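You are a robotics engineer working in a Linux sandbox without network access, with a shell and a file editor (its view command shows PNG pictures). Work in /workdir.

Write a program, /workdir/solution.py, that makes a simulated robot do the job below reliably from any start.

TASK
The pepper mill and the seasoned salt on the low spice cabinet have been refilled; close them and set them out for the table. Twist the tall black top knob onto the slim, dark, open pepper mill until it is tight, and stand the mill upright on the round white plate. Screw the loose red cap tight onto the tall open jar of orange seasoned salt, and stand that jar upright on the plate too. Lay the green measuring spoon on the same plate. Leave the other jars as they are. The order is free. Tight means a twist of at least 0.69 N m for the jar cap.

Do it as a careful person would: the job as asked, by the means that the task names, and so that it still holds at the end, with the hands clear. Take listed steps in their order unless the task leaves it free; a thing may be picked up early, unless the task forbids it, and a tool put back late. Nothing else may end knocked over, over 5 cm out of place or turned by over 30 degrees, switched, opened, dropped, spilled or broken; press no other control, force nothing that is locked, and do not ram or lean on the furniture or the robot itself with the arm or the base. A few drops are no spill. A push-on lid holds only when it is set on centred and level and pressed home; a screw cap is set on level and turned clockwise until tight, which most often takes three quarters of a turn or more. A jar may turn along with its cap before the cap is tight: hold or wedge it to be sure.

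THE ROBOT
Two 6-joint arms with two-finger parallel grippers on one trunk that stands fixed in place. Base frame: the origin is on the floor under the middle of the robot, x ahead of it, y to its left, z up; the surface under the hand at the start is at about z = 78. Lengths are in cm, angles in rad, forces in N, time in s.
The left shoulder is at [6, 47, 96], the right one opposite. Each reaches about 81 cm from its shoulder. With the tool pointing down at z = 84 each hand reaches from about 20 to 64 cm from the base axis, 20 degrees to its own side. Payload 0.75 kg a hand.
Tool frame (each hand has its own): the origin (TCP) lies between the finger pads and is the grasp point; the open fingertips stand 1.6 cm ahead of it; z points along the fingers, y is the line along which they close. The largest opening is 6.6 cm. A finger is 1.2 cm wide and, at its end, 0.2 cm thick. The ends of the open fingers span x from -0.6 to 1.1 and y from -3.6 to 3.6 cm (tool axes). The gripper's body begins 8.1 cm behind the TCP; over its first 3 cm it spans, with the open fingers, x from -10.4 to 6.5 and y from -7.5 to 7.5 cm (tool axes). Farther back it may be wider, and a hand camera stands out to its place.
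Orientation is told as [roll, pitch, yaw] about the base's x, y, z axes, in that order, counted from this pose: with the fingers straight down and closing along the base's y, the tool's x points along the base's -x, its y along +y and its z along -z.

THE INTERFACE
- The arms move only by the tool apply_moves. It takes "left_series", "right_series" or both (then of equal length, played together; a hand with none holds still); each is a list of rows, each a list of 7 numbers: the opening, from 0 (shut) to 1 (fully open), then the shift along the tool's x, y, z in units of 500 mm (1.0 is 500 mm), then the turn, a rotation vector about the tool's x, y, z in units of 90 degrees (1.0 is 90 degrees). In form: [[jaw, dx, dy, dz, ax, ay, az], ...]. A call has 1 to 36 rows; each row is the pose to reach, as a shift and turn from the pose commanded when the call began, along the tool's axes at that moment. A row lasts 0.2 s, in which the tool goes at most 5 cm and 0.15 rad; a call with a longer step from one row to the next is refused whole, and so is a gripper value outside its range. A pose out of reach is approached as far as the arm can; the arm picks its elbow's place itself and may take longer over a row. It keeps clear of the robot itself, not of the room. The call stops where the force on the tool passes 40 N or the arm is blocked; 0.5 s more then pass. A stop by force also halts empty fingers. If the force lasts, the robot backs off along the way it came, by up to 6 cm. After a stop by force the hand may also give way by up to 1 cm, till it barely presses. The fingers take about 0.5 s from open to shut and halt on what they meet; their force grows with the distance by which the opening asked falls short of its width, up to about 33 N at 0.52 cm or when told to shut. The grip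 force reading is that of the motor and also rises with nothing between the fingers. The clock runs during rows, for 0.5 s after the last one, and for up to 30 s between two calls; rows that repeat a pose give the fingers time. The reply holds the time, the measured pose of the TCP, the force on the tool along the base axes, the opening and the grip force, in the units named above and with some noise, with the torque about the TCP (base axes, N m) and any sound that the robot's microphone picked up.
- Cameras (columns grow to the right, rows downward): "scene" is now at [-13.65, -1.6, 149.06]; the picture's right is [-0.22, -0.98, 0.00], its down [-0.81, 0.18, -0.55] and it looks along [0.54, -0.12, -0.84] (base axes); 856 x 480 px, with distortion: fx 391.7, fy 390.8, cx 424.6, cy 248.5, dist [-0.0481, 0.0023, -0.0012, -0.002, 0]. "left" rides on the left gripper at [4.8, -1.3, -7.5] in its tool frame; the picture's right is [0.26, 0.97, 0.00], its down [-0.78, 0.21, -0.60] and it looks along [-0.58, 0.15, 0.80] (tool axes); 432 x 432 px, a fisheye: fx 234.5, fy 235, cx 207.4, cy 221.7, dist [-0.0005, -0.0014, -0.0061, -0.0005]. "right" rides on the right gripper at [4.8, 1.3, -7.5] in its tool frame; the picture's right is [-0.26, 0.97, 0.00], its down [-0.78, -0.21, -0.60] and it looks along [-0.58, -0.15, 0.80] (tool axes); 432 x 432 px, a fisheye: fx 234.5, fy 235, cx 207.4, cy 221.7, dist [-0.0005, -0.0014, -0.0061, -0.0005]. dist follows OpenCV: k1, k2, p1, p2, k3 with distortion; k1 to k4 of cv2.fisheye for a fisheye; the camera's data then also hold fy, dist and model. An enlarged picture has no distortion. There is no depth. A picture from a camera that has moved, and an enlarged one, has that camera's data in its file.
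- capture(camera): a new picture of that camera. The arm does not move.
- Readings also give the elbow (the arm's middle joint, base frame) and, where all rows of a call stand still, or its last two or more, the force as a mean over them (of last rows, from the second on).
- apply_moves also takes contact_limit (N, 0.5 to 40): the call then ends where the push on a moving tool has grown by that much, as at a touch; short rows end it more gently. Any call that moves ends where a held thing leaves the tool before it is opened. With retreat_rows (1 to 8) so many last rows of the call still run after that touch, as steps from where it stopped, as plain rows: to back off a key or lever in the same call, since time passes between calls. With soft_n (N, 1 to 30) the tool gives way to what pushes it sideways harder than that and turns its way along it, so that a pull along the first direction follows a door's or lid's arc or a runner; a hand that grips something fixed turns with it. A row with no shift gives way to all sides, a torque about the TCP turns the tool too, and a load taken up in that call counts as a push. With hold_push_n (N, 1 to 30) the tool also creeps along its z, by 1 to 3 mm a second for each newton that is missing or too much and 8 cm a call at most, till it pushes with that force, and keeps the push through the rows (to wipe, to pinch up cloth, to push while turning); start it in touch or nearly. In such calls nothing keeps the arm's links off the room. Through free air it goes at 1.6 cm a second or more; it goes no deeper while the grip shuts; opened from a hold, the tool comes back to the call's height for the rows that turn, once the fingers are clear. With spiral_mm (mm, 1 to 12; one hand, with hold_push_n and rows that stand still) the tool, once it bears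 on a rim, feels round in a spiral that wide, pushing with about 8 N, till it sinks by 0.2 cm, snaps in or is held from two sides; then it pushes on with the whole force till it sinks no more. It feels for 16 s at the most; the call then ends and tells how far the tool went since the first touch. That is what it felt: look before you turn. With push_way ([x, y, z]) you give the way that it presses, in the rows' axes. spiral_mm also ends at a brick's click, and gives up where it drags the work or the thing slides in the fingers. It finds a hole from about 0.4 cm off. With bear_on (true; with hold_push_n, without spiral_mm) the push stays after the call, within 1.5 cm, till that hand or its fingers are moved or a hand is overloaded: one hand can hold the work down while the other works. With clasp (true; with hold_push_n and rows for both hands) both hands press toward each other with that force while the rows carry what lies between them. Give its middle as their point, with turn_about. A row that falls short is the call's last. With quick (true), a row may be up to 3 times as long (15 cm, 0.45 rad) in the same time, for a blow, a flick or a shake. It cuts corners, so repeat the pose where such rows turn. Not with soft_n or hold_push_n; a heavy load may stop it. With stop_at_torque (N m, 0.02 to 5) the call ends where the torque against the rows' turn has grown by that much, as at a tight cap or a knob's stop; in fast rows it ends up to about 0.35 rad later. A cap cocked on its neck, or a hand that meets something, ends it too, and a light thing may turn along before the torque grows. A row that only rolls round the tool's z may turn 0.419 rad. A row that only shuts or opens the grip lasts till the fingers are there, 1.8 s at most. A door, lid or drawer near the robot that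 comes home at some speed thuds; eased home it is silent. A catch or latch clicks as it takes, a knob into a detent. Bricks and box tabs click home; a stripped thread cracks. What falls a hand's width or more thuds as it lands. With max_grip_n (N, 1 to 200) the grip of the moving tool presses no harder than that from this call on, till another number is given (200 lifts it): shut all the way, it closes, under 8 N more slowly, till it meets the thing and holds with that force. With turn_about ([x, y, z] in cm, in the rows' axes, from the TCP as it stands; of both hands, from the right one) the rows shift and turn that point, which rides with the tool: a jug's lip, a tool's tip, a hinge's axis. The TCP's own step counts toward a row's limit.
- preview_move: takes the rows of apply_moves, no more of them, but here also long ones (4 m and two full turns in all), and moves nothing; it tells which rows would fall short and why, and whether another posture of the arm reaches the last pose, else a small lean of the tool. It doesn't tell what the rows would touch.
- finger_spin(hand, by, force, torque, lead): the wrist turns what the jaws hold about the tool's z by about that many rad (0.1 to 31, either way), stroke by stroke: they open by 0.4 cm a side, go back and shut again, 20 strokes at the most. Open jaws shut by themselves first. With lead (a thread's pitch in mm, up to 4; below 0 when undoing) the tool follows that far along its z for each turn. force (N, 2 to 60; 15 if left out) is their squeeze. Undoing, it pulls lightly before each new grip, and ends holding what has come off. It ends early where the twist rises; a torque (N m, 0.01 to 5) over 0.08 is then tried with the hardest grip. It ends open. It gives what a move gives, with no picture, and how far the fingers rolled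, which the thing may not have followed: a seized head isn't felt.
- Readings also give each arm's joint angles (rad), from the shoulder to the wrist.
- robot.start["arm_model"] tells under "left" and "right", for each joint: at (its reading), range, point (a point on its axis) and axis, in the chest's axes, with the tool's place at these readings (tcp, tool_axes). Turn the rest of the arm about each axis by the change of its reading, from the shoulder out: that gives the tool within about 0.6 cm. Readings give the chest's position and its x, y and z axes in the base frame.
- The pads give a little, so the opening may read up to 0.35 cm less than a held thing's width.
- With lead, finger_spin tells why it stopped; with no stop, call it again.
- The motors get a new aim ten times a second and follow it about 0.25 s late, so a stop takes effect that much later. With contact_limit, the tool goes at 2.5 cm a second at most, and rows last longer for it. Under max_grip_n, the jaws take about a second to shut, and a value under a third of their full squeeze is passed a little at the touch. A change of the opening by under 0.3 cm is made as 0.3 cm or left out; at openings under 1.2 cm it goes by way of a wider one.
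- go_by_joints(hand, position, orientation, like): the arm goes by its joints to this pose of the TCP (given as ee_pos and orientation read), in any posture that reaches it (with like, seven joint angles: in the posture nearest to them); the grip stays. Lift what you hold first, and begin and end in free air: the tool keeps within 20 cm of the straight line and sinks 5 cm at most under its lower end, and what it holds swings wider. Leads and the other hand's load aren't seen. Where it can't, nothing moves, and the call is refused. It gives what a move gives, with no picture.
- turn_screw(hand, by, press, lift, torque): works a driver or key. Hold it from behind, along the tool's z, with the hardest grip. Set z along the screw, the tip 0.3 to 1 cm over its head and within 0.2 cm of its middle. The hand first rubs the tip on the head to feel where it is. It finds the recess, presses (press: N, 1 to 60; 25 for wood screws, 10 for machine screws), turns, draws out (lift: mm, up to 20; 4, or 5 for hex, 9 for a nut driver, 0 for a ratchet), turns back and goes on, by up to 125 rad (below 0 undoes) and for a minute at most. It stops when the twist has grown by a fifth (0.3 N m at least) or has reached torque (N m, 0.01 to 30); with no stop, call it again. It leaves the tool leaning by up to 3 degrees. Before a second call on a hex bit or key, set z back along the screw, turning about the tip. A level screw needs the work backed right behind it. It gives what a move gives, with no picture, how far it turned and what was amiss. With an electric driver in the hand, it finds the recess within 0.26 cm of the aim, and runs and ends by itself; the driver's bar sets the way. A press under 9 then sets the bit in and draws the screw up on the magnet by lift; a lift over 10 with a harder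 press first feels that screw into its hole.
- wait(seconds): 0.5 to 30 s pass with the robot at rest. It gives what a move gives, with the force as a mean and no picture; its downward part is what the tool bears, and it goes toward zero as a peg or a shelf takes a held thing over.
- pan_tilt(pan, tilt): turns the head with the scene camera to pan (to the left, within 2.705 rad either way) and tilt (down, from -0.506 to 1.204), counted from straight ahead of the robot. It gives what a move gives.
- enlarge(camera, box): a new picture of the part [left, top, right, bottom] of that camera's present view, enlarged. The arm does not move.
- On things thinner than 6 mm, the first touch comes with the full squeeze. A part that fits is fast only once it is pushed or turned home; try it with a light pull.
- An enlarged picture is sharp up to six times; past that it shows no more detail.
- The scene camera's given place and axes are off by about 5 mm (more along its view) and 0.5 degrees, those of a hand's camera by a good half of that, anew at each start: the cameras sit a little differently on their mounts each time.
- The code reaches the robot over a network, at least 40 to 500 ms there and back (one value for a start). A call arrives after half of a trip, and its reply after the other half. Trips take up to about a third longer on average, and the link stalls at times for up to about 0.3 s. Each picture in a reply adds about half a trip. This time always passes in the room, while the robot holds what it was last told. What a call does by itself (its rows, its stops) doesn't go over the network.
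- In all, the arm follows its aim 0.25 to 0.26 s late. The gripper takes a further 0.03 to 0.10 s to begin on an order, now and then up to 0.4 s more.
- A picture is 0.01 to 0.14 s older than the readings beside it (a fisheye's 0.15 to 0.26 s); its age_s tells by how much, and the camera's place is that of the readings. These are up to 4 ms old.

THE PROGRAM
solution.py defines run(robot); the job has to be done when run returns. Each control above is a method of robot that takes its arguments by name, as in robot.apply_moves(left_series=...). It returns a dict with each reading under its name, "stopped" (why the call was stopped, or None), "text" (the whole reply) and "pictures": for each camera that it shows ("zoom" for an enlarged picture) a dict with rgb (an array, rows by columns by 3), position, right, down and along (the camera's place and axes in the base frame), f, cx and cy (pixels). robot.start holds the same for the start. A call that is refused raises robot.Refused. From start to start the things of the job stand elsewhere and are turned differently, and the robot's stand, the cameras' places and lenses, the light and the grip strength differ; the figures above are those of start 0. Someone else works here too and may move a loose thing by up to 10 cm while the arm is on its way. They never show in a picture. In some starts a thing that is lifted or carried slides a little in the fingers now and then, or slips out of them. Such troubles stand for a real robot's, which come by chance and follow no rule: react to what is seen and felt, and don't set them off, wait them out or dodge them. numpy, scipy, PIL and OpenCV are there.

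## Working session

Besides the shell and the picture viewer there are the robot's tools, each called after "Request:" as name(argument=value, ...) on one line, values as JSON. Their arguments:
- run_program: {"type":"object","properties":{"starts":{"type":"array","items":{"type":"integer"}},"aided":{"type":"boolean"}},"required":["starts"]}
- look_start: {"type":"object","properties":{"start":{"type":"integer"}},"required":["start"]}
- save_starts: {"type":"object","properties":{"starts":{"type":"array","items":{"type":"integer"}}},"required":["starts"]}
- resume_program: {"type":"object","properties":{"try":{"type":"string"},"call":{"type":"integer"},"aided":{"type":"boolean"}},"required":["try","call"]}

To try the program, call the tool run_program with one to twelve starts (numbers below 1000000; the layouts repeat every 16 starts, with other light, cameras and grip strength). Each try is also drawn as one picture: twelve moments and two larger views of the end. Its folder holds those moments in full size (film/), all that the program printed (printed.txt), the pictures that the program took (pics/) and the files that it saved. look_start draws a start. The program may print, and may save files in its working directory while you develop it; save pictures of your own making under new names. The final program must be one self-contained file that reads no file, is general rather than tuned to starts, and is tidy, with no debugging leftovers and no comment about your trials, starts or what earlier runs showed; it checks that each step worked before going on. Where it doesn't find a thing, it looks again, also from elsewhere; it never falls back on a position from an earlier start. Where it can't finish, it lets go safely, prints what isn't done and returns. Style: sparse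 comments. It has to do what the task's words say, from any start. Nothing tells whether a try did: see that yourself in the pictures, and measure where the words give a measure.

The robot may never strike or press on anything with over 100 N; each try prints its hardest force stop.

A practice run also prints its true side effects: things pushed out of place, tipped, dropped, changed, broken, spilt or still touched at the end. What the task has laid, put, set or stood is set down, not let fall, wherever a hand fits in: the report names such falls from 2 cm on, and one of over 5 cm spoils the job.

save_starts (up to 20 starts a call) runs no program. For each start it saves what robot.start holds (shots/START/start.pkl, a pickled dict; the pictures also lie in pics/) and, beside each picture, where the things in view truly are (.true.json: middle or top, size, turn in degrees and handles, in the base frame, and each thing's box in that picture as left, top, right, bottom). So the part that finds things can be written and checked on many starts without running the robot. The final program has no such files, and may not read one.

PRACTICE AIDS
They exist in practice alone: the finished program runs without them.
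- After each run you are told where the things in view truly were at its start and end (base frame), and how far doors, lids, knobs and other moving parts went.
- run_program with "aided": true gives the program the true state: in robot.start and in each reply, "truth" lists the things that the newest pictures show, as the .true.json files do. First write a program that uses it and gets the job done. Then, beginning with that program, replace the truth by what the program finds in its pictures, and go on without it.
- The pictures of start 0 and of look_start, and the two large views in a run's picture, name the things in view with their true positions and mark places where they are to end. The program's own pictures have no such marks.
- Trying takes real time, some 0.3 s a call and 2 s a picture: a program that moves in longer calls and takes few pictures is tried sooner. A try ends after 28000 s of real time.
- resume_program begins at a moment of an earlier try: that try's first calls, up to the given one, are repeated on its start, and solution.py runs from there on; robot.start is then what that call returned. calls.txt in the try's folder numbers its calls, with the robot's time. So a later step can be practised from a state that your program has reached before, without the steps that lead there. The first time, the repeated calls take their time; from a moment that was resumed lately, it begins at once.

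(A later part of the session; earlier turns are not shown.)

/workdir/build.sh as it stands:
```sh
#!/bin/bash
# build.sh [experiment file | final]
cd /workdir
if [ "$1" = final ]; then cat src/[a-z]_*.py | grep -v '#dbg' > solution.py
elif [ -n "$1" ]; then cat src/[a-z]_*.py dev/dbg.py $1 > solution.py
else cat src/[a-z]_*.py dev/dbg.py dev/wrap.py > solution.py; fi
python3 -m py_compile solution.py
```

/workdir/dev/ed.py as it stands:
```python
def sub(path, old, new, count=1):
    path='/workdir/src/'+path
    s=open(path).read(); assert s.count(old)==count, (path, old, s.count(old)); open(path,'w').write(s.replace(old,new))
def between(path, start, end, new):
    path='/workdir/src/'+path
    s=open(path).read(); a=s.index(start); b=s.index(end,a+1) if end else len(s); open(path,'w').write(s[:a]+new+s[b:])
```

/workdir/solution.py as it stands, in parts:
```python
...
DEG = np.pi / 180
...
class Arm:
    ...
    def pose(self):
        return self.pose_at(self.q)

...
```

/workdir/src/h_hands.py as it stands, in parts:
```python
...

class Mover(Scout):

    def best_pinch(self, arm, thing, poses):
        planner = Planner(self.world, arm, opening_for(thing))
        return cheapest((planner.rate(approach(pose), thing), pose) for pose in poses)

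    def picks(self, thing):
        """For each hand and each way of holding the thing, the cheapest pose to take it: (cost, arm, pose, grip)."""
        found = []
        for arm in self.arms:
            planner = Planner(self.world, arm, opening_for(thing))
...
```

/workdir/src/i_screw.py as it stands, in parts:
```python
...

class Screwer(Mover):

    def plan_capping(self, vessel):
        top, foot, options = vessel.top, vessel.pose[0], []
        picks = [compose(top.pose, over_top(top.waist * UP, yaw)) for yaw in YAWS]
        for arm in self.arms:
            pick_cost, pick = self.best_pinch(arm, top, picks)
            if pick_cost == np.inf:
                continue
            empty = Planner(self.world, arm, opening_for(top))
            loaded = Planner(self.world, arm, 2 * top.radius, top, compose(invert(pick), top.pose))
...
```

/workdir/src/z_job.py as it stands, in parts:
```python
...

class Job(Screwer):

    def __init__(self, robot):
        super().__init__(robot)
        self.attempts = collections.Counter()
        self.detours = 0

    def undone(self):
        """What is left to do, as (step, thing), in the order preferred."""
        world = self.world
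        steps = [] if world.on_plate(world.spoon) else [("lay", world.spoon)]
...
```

Request:
run_program(starts=[12,2,6,15], aided=true)

```text
start 12: the program ran to its end; ended at 659 s after 435 calls; force stops 0; side effects: none; picture: runs/027_start12/film.png
truly, at the start (base frame, cm): peppercorns jar middle [28.7, -10.8, 84.2], turned 31.0 degrees; dinner plate middle [51.0, -5.0, 79.2], turned -90.0 degrees; seasoned salt jar middle [36.1, 14.1, 86.4], turned -64.0 degrees; teaspoon measure middle [25.2, -21.9, 78.3], turned 22.0 degrees; jar cap middle [45.0, -27.0, 93.5], turned -72.0 degrees; spray cap middle [27.0, -39.0, 97.0], turned -75.0 degrees; jar cap middle [28.0, 12.0, 79.1], turned -90.0 degrees; jar cap middle [43.0, -41.8, 97.0], turned -72.0 degrees; jar cap middle [53.0, -30.4, 94.5], turned -72.0 degrees; jar cap middle [27.0, -3.0, 79.8], turned -90.0 degrees; meat tenderizer jar middle [45.0, -27.0, 86.1], turned -72.0 degrees; jar cap middle [63.7, -18.8, 110.3], turned -57.0 degrees; ranch mix box middle [62.1, -23.4, 103.3], turned -90.0 degrees; cooking spray can middle [27.0, -39.0, 88.0], turned -75.0 degrees; garlic powder jar middle [63.7, -18.8, 105.6], turned -57.0 degrees; chili powder jar middle [63.6, -16.5, 120.8], turned -70.0 degrees
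truly, at the end (base frame, cm): peppercorns jar middle [54.4, -8.7, 84.8], turned -48.0 degrees; dinner plate middle [51.2, -5.2, 79.2], turned -89.0 degrees; seasoned salt jar middle [48.4, -2.2, 87.0], turned -79.0 degrees; teaspoon measure middle [50.9, -6.3, 79.0], turned 43.0 degrees; spray cap middle [27.0, -39.0, 97.0], turned -75.0 degrees; jar cap middle [30.0, -43.9, 89.5], turned -72.0 degrees; cooking spray can middle [27.0, -39.0, 88.0], turned -75.0 degrees; jar cap middle [43.0, -41.8, 97.0], turned -72.0 degrees; jar cap middle [45.0, -27.0, 93.5], turned -72.0 degrees; popcorn salt jar middle [30.0, -43.9, 84.1], turned -72.0 degrees; jar cap middle [33.0, -48.0, 85.7], turned -72.0 degrees; steak seasoning jar middle [43.0, -41.8, 87.9], turned -72.0 degrees; jar cap middle [53.0, -30.4, 94.5], turned -72.0 degrees; meat tenderizer jar middle [45.0, -27.0, 86.1], turned -72.0 degrees; jar cap middle [53.0, -45.9, 96.5], turned -72.0 degrees; minced onion jar middle [53.0, -30.4, 86.6], turned -72.0 degrees
truly, parts that move: wide spice cabinet drawer slides from 0 (shut) to 300 (open) mm: 0 at the start, 0 to 0 on the way, 0 at the end
false belief close salt jar salt jar [-2.2 -8.9  0. ]
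the salt jar has moved

start 2: the program crashed; ended at 313 s after 176 calls; force stops 0; side effects: seasoned salt/cap is still touched; picture: runs/027_start2/film.png
truly, at the start (base frame, cm): peppercorns jar middle [28.2, 1.2, 84.2], turned 153.0 degrees; dinner plate middle [51.0, 5.0, 79.2], turned -90.0 degrees; seasoned salt jar middle [29.4, 14.3, 86.4], turned 171.0 degrees; teaspoon measure middle [34.5, -17.1, 78.4], turned 166.0 degrees; spray cap middle [27.0, -29.0, 97.0], turned -75.0 degrees; jar cap middle [45.0, -17.0, 93.5], turned -72.0 degrees; meat tenderizer jar middle [45.0, -17.0, 86.1], turned -72.0 degrees; jar cap middle [27.0, 7.0, 79.8], turned -90.0 degrees; cooking spray can middle [27.0, -29.0, 88.0], turned -75.0 degrees; jar cap middle [28.0, 22.0, 79.1], turned -90.0 degrees; jar cap middle [43.0, -31.8, 97.0], turned -72.0 degrees; jar cap middle [53.0, -20.4, 94.5], turned -72.0 degrees; jar cap middle [30.0, -33.9, 89.5], turned -72.0 degrees; jar cap middle [63.7, 10.0, 111.1], turned -45.0 degrees; celery salt jar middle [63.7, 10.0, 106.0], turned -45.0 degrees; steak seasoning jar middle [43.0, -31.8, 87.9], turned -72.0 degrees
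truly, at the end (base frame, cm): peppercorns jar middle [28.2, 1.2, 84.2], turned 153.0 degrees; dinner plate middle [51.0, 5.0, 79.2], turned -90.0 degrees; seasoned salt jar middle [38.0, 27.9, 86.4], turned -144.0 degrees; teaspoon measure middle [50.0, 2.4, 79.0], turned -132.0 degrees; jar cap middle [31.6, 15.8, 79.2], turned -90.0 degrees; jar cap middle [27.0, 7.0, 79.8], turned -90.0 degrees; spray cap middle [27.0, -29.0, 97.0], turned -75.0 degrees; wide spice cabinet drawer middle [37.1, -3.8, 64.7], slid to 0.0 (shut 0.0, open 30.0); jar cap middle [30.0, -33.9, 89.5], turned -72.0 degrees; cooking spray can middle [27.0, -29.0, 88.0], turned -75.0 degrees; jar cap middle [43.0, -31.8, 97.0], turned -72.0 degrees; jar cap middle [33.0, -38.0, 85.7], turned -72.0 degrees; popcorn salt jar middle [30.0, -33.9, 84.1], turned -72.0 degrees; white pepper jar middle [33.0, -38.0, 82.1], turned -72.0 degrees; steak seasoning jar middle [43.0, -31.8, 87.9], turned -72.0 degrees; meat tenderizer jar middle [45.0, -17.0, 86.1], turned -72.0 degrees
truly, parts that move: wide spice cabinet drawer slides from 0 (shut) to 300 (open) mm: 0 at the start, 0 to 0 on the way, 0 at the end
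false belief close salt jar salt jar [ 8. -4.  0.]
the salt jar has moved
solution.py:1532: RuntimeWarning: invalid value encountered in arcsin
  note('grasp', thing.name, arm.side, 'pitch', round(np.arcsin(-pose[1][2, 2]) / DEG), 'miss', arm.pose[0] - pose[0], 'width', width, truth_of(self, thing))  #dbg
Traceback (most recent call last):
  File "solution.py", line 2016, in run
    try: Job(robot).work()
         ~~~~~~~~~~~~~~~^^
  File "solution.py", line 1934, in work
    self.do(*self.choose())
    ~~~~~~~^^^^^^^^^^^^^^^^
  File "solution.py", line 1882, in do
    {"close": self.put_on, "tighten": self.tighten}.get(step, self.move)(thing, *how)
    ~~~~~~~~~~~~~~~~~~~~~~~~~~~~~~~~~~~~~~~~~~~~~~~~~~~~~~~~~~~~~~~~~~~~^^^^^^^^^^^^^
  File "solution.py", line 1680, in put_on
    self.grasp(arm, top, pick)
    ~~~~~~~~~~^^^^^^^^^^^^^^^^
  File "solution.py", line 1532, in grasp
    note('grasp', thing.name, arm.side, 'pitch', round(np.arcsin(-pose[1][2, 2]) / DEG), 'miss', arm.pose[0] - pose[0], 'width', width, truth_of(self, thing))  #dbg
                                                 ~~~~~^^^^^^^^^^^^^^^^^^^^^^^^^^^^^^^^^
ValueError: cannot convert float NaN to integer

start 6: the program ran to its end; ended at 875 s after 509 calls; force stops 0; side effects: none; picture: runs/027_start6/film.png
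truly, at the start (base frame, cm): peppercorns jar middle [28.8, -7.5, 84.2], turned 154.0 degrees; dinner plate middle [50.9, 11.8, 79.2], turned 5.0 degrees; seasoned salt jar middle [28.3, 8.9, 86.4], turned 127.0 degrees; teaspoon measure middle [38.1, -19.4, 78.4], turned -99.0 degrees; jar cap middle [28.0, 17.0, 79.1], turned -90.0 degrees; jar cap middle [45.0, -22.0, 93.5], turned -72.0 degrees; jar cap middle [27.0, 2.0, 79.8], turned -90.0 degrees; spray cap middle [27.0, -34.0, 97.0], turned -75.0 degrees; celery salt jar middle [63.7, 5.0, 106.0], turned -45.0 degrees; meat tenderizer jar middle [45.0, -22.0, 86.1], turned -72.0 degrees; jar cap middle [63.7, 5.0, 111.1], turned -45.0 degrees; jar cap middle [53.0, -25.4, 94.5], turned -72.0 degrees; onion salt jar middle [63.7, 10.1, 120.5], turned -52.0 degrees; bay leaves jar middle [63.7, -0.6, 106.0], turned -48.0 degrees; jar cap middle [63.7, -0.6, 111.0], turned -48.0 degrees; jar cap middle [43.0, -36.8, 97.0], turned -72.0 degrees
truly, at the end (base frame, cm): peppercorns jar middle [47.7, 7.6, 84.8], turned 178.0 degrees; dinner plate middle [50.9, 11.8, 79.2], turned 5.0 degrees; seasoned salt jar middle [53.2, 15.0, 87.0], turned 94.0 degrees; teaspoon measure middle [49.7, 11.7, 79.0], turned 141.0 degrees; spray cap middle [27.0, -34.0, 97.0], turned -75.0 degrees; jar cap middle [30.0, -38.9, 89.5], turned -72.0 degrees; cooking spray can middle [27.0, -34.0, 88.0], turned -75.0 degrees; jar cap middle [43.0, -36.8, 97.0], turned -72.0 degrees; jar cap middle [33.0, -43.0, 85.7], turned -72.0 degrees; popcorn salt jar middle [30.0, -38.9, 84.1], turned -72.0 degrees; jar cap middle [45.0, -22.0, 93.5], turned -72.0 degrees; steak seasoning jar middle [43.0, -36.8, 87.9], turned -72.0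 degrees; white pepper jar middle [33.0, -43.0, 82.1], turned -72.0 degrees; jar cap middle [53.0, -40.9, 96.5], turned -72.0 degrees; jar cap middle [53.0, -25.4, 94.5], turned -72.0 degrees; meat tenderizer jar middle [45.0, -22.0, 86.1], turned -72.0 degrees
false belief lay spoon spoon [-4.9  3.3  0. ]
the spoon has moved

start 15: the program ran to its end; ended at 678 s after 437 calls; force stops 0; side effects: none; picture: runs/027_start15/film.png
truly, at the start (base frame, cm): peppercorns jar middle [38.6, 7.6, 84.2], turned -20.0 degrees; dinner plate middle [56.0, 0.0, 79.2], turned -90.0 degrees; seasoned salt jar middle [31.8, 8.2, 86.4], turned 98.0 degrees; teaspoon measure middle [31.7, -20.8, 78.4], turned -99.0 degrees; jar cap middle [50.0, -22.0, 93.5], turned -72.0 degrees; spray cap middle [32.0, -34.0, 97.0], turned -75.0 degrees; jar cap middle [33.0, 17.0, 79.1], turned -90.0 degrees; jar cap middle [32.0, 2.0, 79.8], turned -90.0 degrees; meat tenderizer jar middle [50.0, -22.0, 86.1], turned -72.0 degrees; cooking spray can middle [32.0, -34.0, 88.0], turned -75.0 degrees; jar cap middle [58.0, -25.4, 94.5], turned -72.0 degrees; jar cap middle [48.0, -36.8, 97.0], turned -72.0 degrees; jar cap middle [35.0, -38.9, 89.5], turned -72.0 degrees; minced onion jar middle [58.0, -25.4, 86.6], turned -72.0 degrees; steak seasoning jar middle [48.0, -36.8, 87.9], turned -72.0 degrees; ranch mix box middle [67.1, -18.3, 103.3], turned -90.0 degrees
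truly, at the end (base frame, cm): peppercorns jar middle [57.1, -4.9, 84.8], turned -41.0 degrees; dinner plate middle [56.0, 0.0, 79.2], turned -90.0 degrees; seasoned salt jar middle [53.4, 3.1, 87.0], turned 84.0 degrees; teaspoon measure middle [56.1, -1.1, 79.0], turned 43.0 degrees; spray cap middle [32.0, -34.0, 97.0], turned -75.0 degrees; jar cap middle [35.0, -38.9, 89.5], turned -72.0 degrees; cooking spray can middle [32.0, -34.0, 88.0], turned -75.0 degrees; jar cap middle [48.0, -36.8, 97.0], turned -72.0 degrees; popcorn salt jar middle [35.0, -38.9, 84.1], turned -72.0 degrees; jar cap middle [38.0, -43.0, 85.7], turned -72.0 degrees; white pepper jar middle [38.0, -43.0, 82.1], turned -72.0 degrees; jar cap middle [50.0, -22.0, 93.5], turned -72.0 degrees; steak seasoning jar middle [48.0, -36.8, 87.9], turned -72.0 degrees; jar cap middle [58.0, -40.9, 96.5], turned -72.0 degrees; meat tenderizer jar middle [50.0, -22.0, 86.1], turned -72.0 degrees; jar cap middle [58.0, -25.4, 94.5], turned -72.0 degrees
truly, parts that move: wide spice cabinet drawer slides from 0 (shut) to 300 (open) mm: 0 at the start, 0 to 0 on the way, 0 at the end
false belief stand salt jar salt jar [4.3 5.2 0. ]
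the salt jar has moved
```

```bash
cd /workdir && python3 - <<'EOF'
exec(open('dev/ed.py').read())
sub('h_hands.py',"round(np.arcsin(-pose[1][2, 2]) / DEG)","round(np.arcsin(min(1, -pose[1][2, 2])) / DEG)")
sub('h_hands.py','class Mover(Scout):\n','class Mover(Scout):\n    """Takes things up and sets them down."""\n')
sub('i_screw.py','class Screwer(Mover):\n','class Screwer(Mover):\n    """Sets a top on its vessel, and tightens it while the other hand holds the vessel."""\n')
sub('z_job.py','class Job(Screwer):\n','class Job(Screwer):\n    """Looks, does the step that suits best, and looks again, until nothing is left."""\n')
EOF
./build.sh final && grep -n 'arcsin\|arccos\|sqrt' solution.py; grep -n 'note(\|keep(\|trace(\|truth\|dbg\|open(\|pickle\|import' solution.py; sed -n '/^# -* the job/,$p' solution.py; cp solution.py dev/final_028.py; md5sum solution.py
```

```text
82:    return np.arccos(np.clip(unit(a) @ unit(b), -1, 1))
155:    lift = np.arccos(d[2] / span) - crook - np.arccos((upper ** 2 + span ** 2 - FOREARM ** 2) / (2 * upper * span))
156:    bend = np.pi + crook - np.arccos((upper ** 2 + FOREARM ** 2 - span ** 2) / (2 * upper * FOREARM))
160:                     g * np.arccos(np.clip(M[0, 0], -1, 1)), s * np.arctan2(g * M[0, 1], g * M[0, 2])])
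243:    return (ok * fine / np.sqrt(cv2.GaussianBlur(fine * fine * ok, (0, 0), 6) + 1e-4)).astype(np.float32), ok
546:            return (seen - rays).ravel() * 3000 / np.sqrt(len(rays))
686:        graze = np.arccos(np.minimum(self.radius / (norm(toward) + 1e-9), 1))[:, None]
1611:    dip = rot(np.cross(UP, way) * slant * np.arcsin(DIP / (top.radius - 0.1)))
5:import collections
6:import contextlib
7:import copy
8:import itertools
10:import cv2
11:import numpy as np
12:from scipy import ndimage
13:from scipy.optimize import least_squares
14:from scipy.sparse.csgraph import dijkstra
15:from scipy.spatial.transform import Rotation
# ------------------------------------------------------------------ the job

EASY = 8.0
BLOCKED = 14.0
WORDS = {"lay": "lay the {} on the plate", "close": "put the top on the {}", "tighten": "tighten the top of the {}",
         "stand": "stand the {} on the plate"}


class Job(Screwer):
    """Looks, does the step that suits best, and looks again, until nothing is left."""

    def __init__(self, robot):
        super().__init__(robot)
        self.attempts = collections.Counter()
        self.detours = 0

    def undone(self):
        """What is left to do, as (step, thing), in the order preferred."""
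        world = self.world
        steps = [] if world.on_plate(world.spoon) else [("lay", world.spoon)]
        steps += [("close", vessel) for vessel in world.vessels if not vessel.closed]
        for vessel in world.vessels[::-1]:
            if not vessel.tight:
                steps += [("tighten", vessel), ("stand", vessel)]
            elif not world.on_plate(vessel):
                steps += [("stand", vessel)]
        return sorted(steps, key=lambda one: self.attempts[one[0], one[1].name] > 3)

    def plan(self, step, thing):
        """The cost of a step as things stand, and how to do it."""
        world = self.world
        if thing.pose is not None:
            if step == "close" and thing.upright and thing.top.pose is not None and thing.top.upright:
                return self.plan_capping(thing)
            if step == "tighten" and thing.upright and thing.closed:
                return self.plan_tightening(thing)
            if (step == "lay" or step == "stand" and thing.tight) and world.plate.pose is not None:
                return self.plan_move(thing, world.places(thing, on_plate=True))
        return np.inf, None

    def next_step(self, steps, below):
        """The first of the steps that costs less than that; the spoon goes onto the plate before the vessels."""
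        for step, thing in steps:
            if step != "stand" or steps[0][0] != "lay" or below == np.inf:
                cost, how = self.plan(step, thing)
                if cost < below:
                    return cost, (step, thing, how)
        return np.inf, None

    def outlook(self, without=None):
        """The cost of all that is left, played through in thought without making way again."""
        real, self.world = self.world, copy.deepcopy(self.world)
        steps, total = self.undone(), 0.0
        if without:
            gone = self.world.things[real.things.index(without)]
            gone.pose = None
            steps = [(step, thing) for step, thing in steps if thing is not gone]
            for vessel in self.world.vessels:
                vessel.closed |= gone in (vessel, vessel.top)
            steps = [(step, thing) for step, thing in steps if step != "close" or not thing.closed]
        while (found := self.next_step(steps, EASY))[1]:
            cost, (step, thing, how) = found
            total += cost
            steps.remove((step, thing))
            if step == "close":
                thing.closed = True
            elif step == "tighten":
                thing.tight = True
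            else:
                thing.pose = how[2]
        self.world = real
        return total + BLOCKED * len(steps)

    def plan_making_way(self):
        """The move of one thing to another place on the cabinet that helps most."""
        world, options = self.world, []
        left = [thing for _, thing in self.undone()]
        movable = [thing for thing in world.standing() if thing in left or not world.on_plate(thing)]
        for least, thing in by_cost((self.outlook(thing), thing) for thing in movable):
            home, picks, tried = thing.pose, self.picks(thing), 0
            toppled = home[1][2, 2] < 0.9
            for place in by_cost(world.places(thing, on_plate=False)) if picks else ():
                if cheapest(options)[0] < least + BLOCKED or tried == 25:
                    break
                if norm(place[1][0] - home[0]) < 2.5 and not toppled and thing is not world.spoon:
                    continue
                cost, how = self.plan_move(thing, [place], picks)
                if cost < EASY + 4:
                    thing.pose, tried = how[2], tried + 1
                    options.append((0.5 * cost + self.outlook() - 20 * toppled, ("move", thing, how)))
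                    thing.pose = home
        return cheapest(options)

    def choose(self):
        easy = self.next_step(self.undone(), EASY)[1]
        if easy:
            return easy
        hard = self.next_step(self.undone(), np.inf)[1]
        cost, move = self.plan_making_way() if self.detours < 5 else (np.inf, None)
        if move and (not hard or cost < self.outlook() - 2):
            return move
        if not hard:
            raise Stuck("no way to go on")
        return hard

    def do(self, step, thing, how):
        self.attempts[step, thing.name] += 1
        {"close": self.put_on, "tighten": self.tighten}.get(step, self.move)(thing, *how)
        self.detours = self.detours + 1 if step == "move" else 0

    def empty_hands(self):
        """After a mishap: let go of what stands, set down what hangs, and back away."""
        world = self.world
        for arm in sorted(self.arms, key=lambda arm: -arm.pose[0][2]):
            thing = arm.load
            if thing is None:
                if self.planner(arm).slack([arm.q])[0] < 0:
                    arm.jaws(arm.reading("opening") + 2.0 * (arm.opening == 0))
                    arm.go(backed(arm.pose, AWAY), 1.0, touching=True)
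                continue
            if norm(compose(arm.pose, thing.grip)[0] - thing.pose[0]) < 1.0:
                self.release(arm, thing.pose)
                continue
            if self.planner(arm).slack([arm.q])[0] < 0:
                with contextlib.suppress(Trouble):
                    arm.go(shifted(arm.pose, 4 * UP), 1.0, touching=True)
            self.check_load(arm)
            self.measure_grip(arm, self.load_sights(arm))
            self.survey()
            places = [(cost + EASY, pose) for cost, pose in world.places(thing, on_plate=False)]
            if (thing is world.spoon or thing in world.vessels and thing.tight) and world.plate.pose is not None:
                places += world.places(thing, on_plate=True)
            cost, place = self.best_place(arm, thing, thing.grip, places)
            if cost == np.inf:
                raise Stuck(f"no place for the {thing.name}")
            self.put_down(arm, place)

    def give_up(self):
        """Lower whatever is still held to the surface under it, let go, and say what is left."""
        for arm in self.arms:
            with contextlib.suppress(Trouble):
                if arm.load:
                    foot = compose(arm.pose, arm.load.grip)[0]
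                    arm.go(shifted(arm.pose, (self.world.ground(foot) - foot[2]) * UP), 0.6, touching=True)
                    self.release(arm, None)
                self.park(arm)
        for step, thing in self.undone():
            print("not done:", WORDS[step].format(thing.name))

    def work(self):
        patience, stuck = 50, False
        while patience > 0:
            try:
                if not self.rig.calibrated:
                    self.calibrate()
                self.empty_hands()
                self.survey(afresh=stuck)
                if not self.undone():
                    return
                self.do(*self.choose())
                patience, stuck = patience - 1, False
            except (Trouble, np.linalg.LinAlgError, cv2.error) as trouble:
                print(trouble)
                stuck = isinstance(trouble, Stuck)
                patience -= 14 if stuck else 3
        self.give_up()


def run(robot):
    Job(robot).work()
93b94e04ea28d03475ca9da74ba52d2e  solution.py
```

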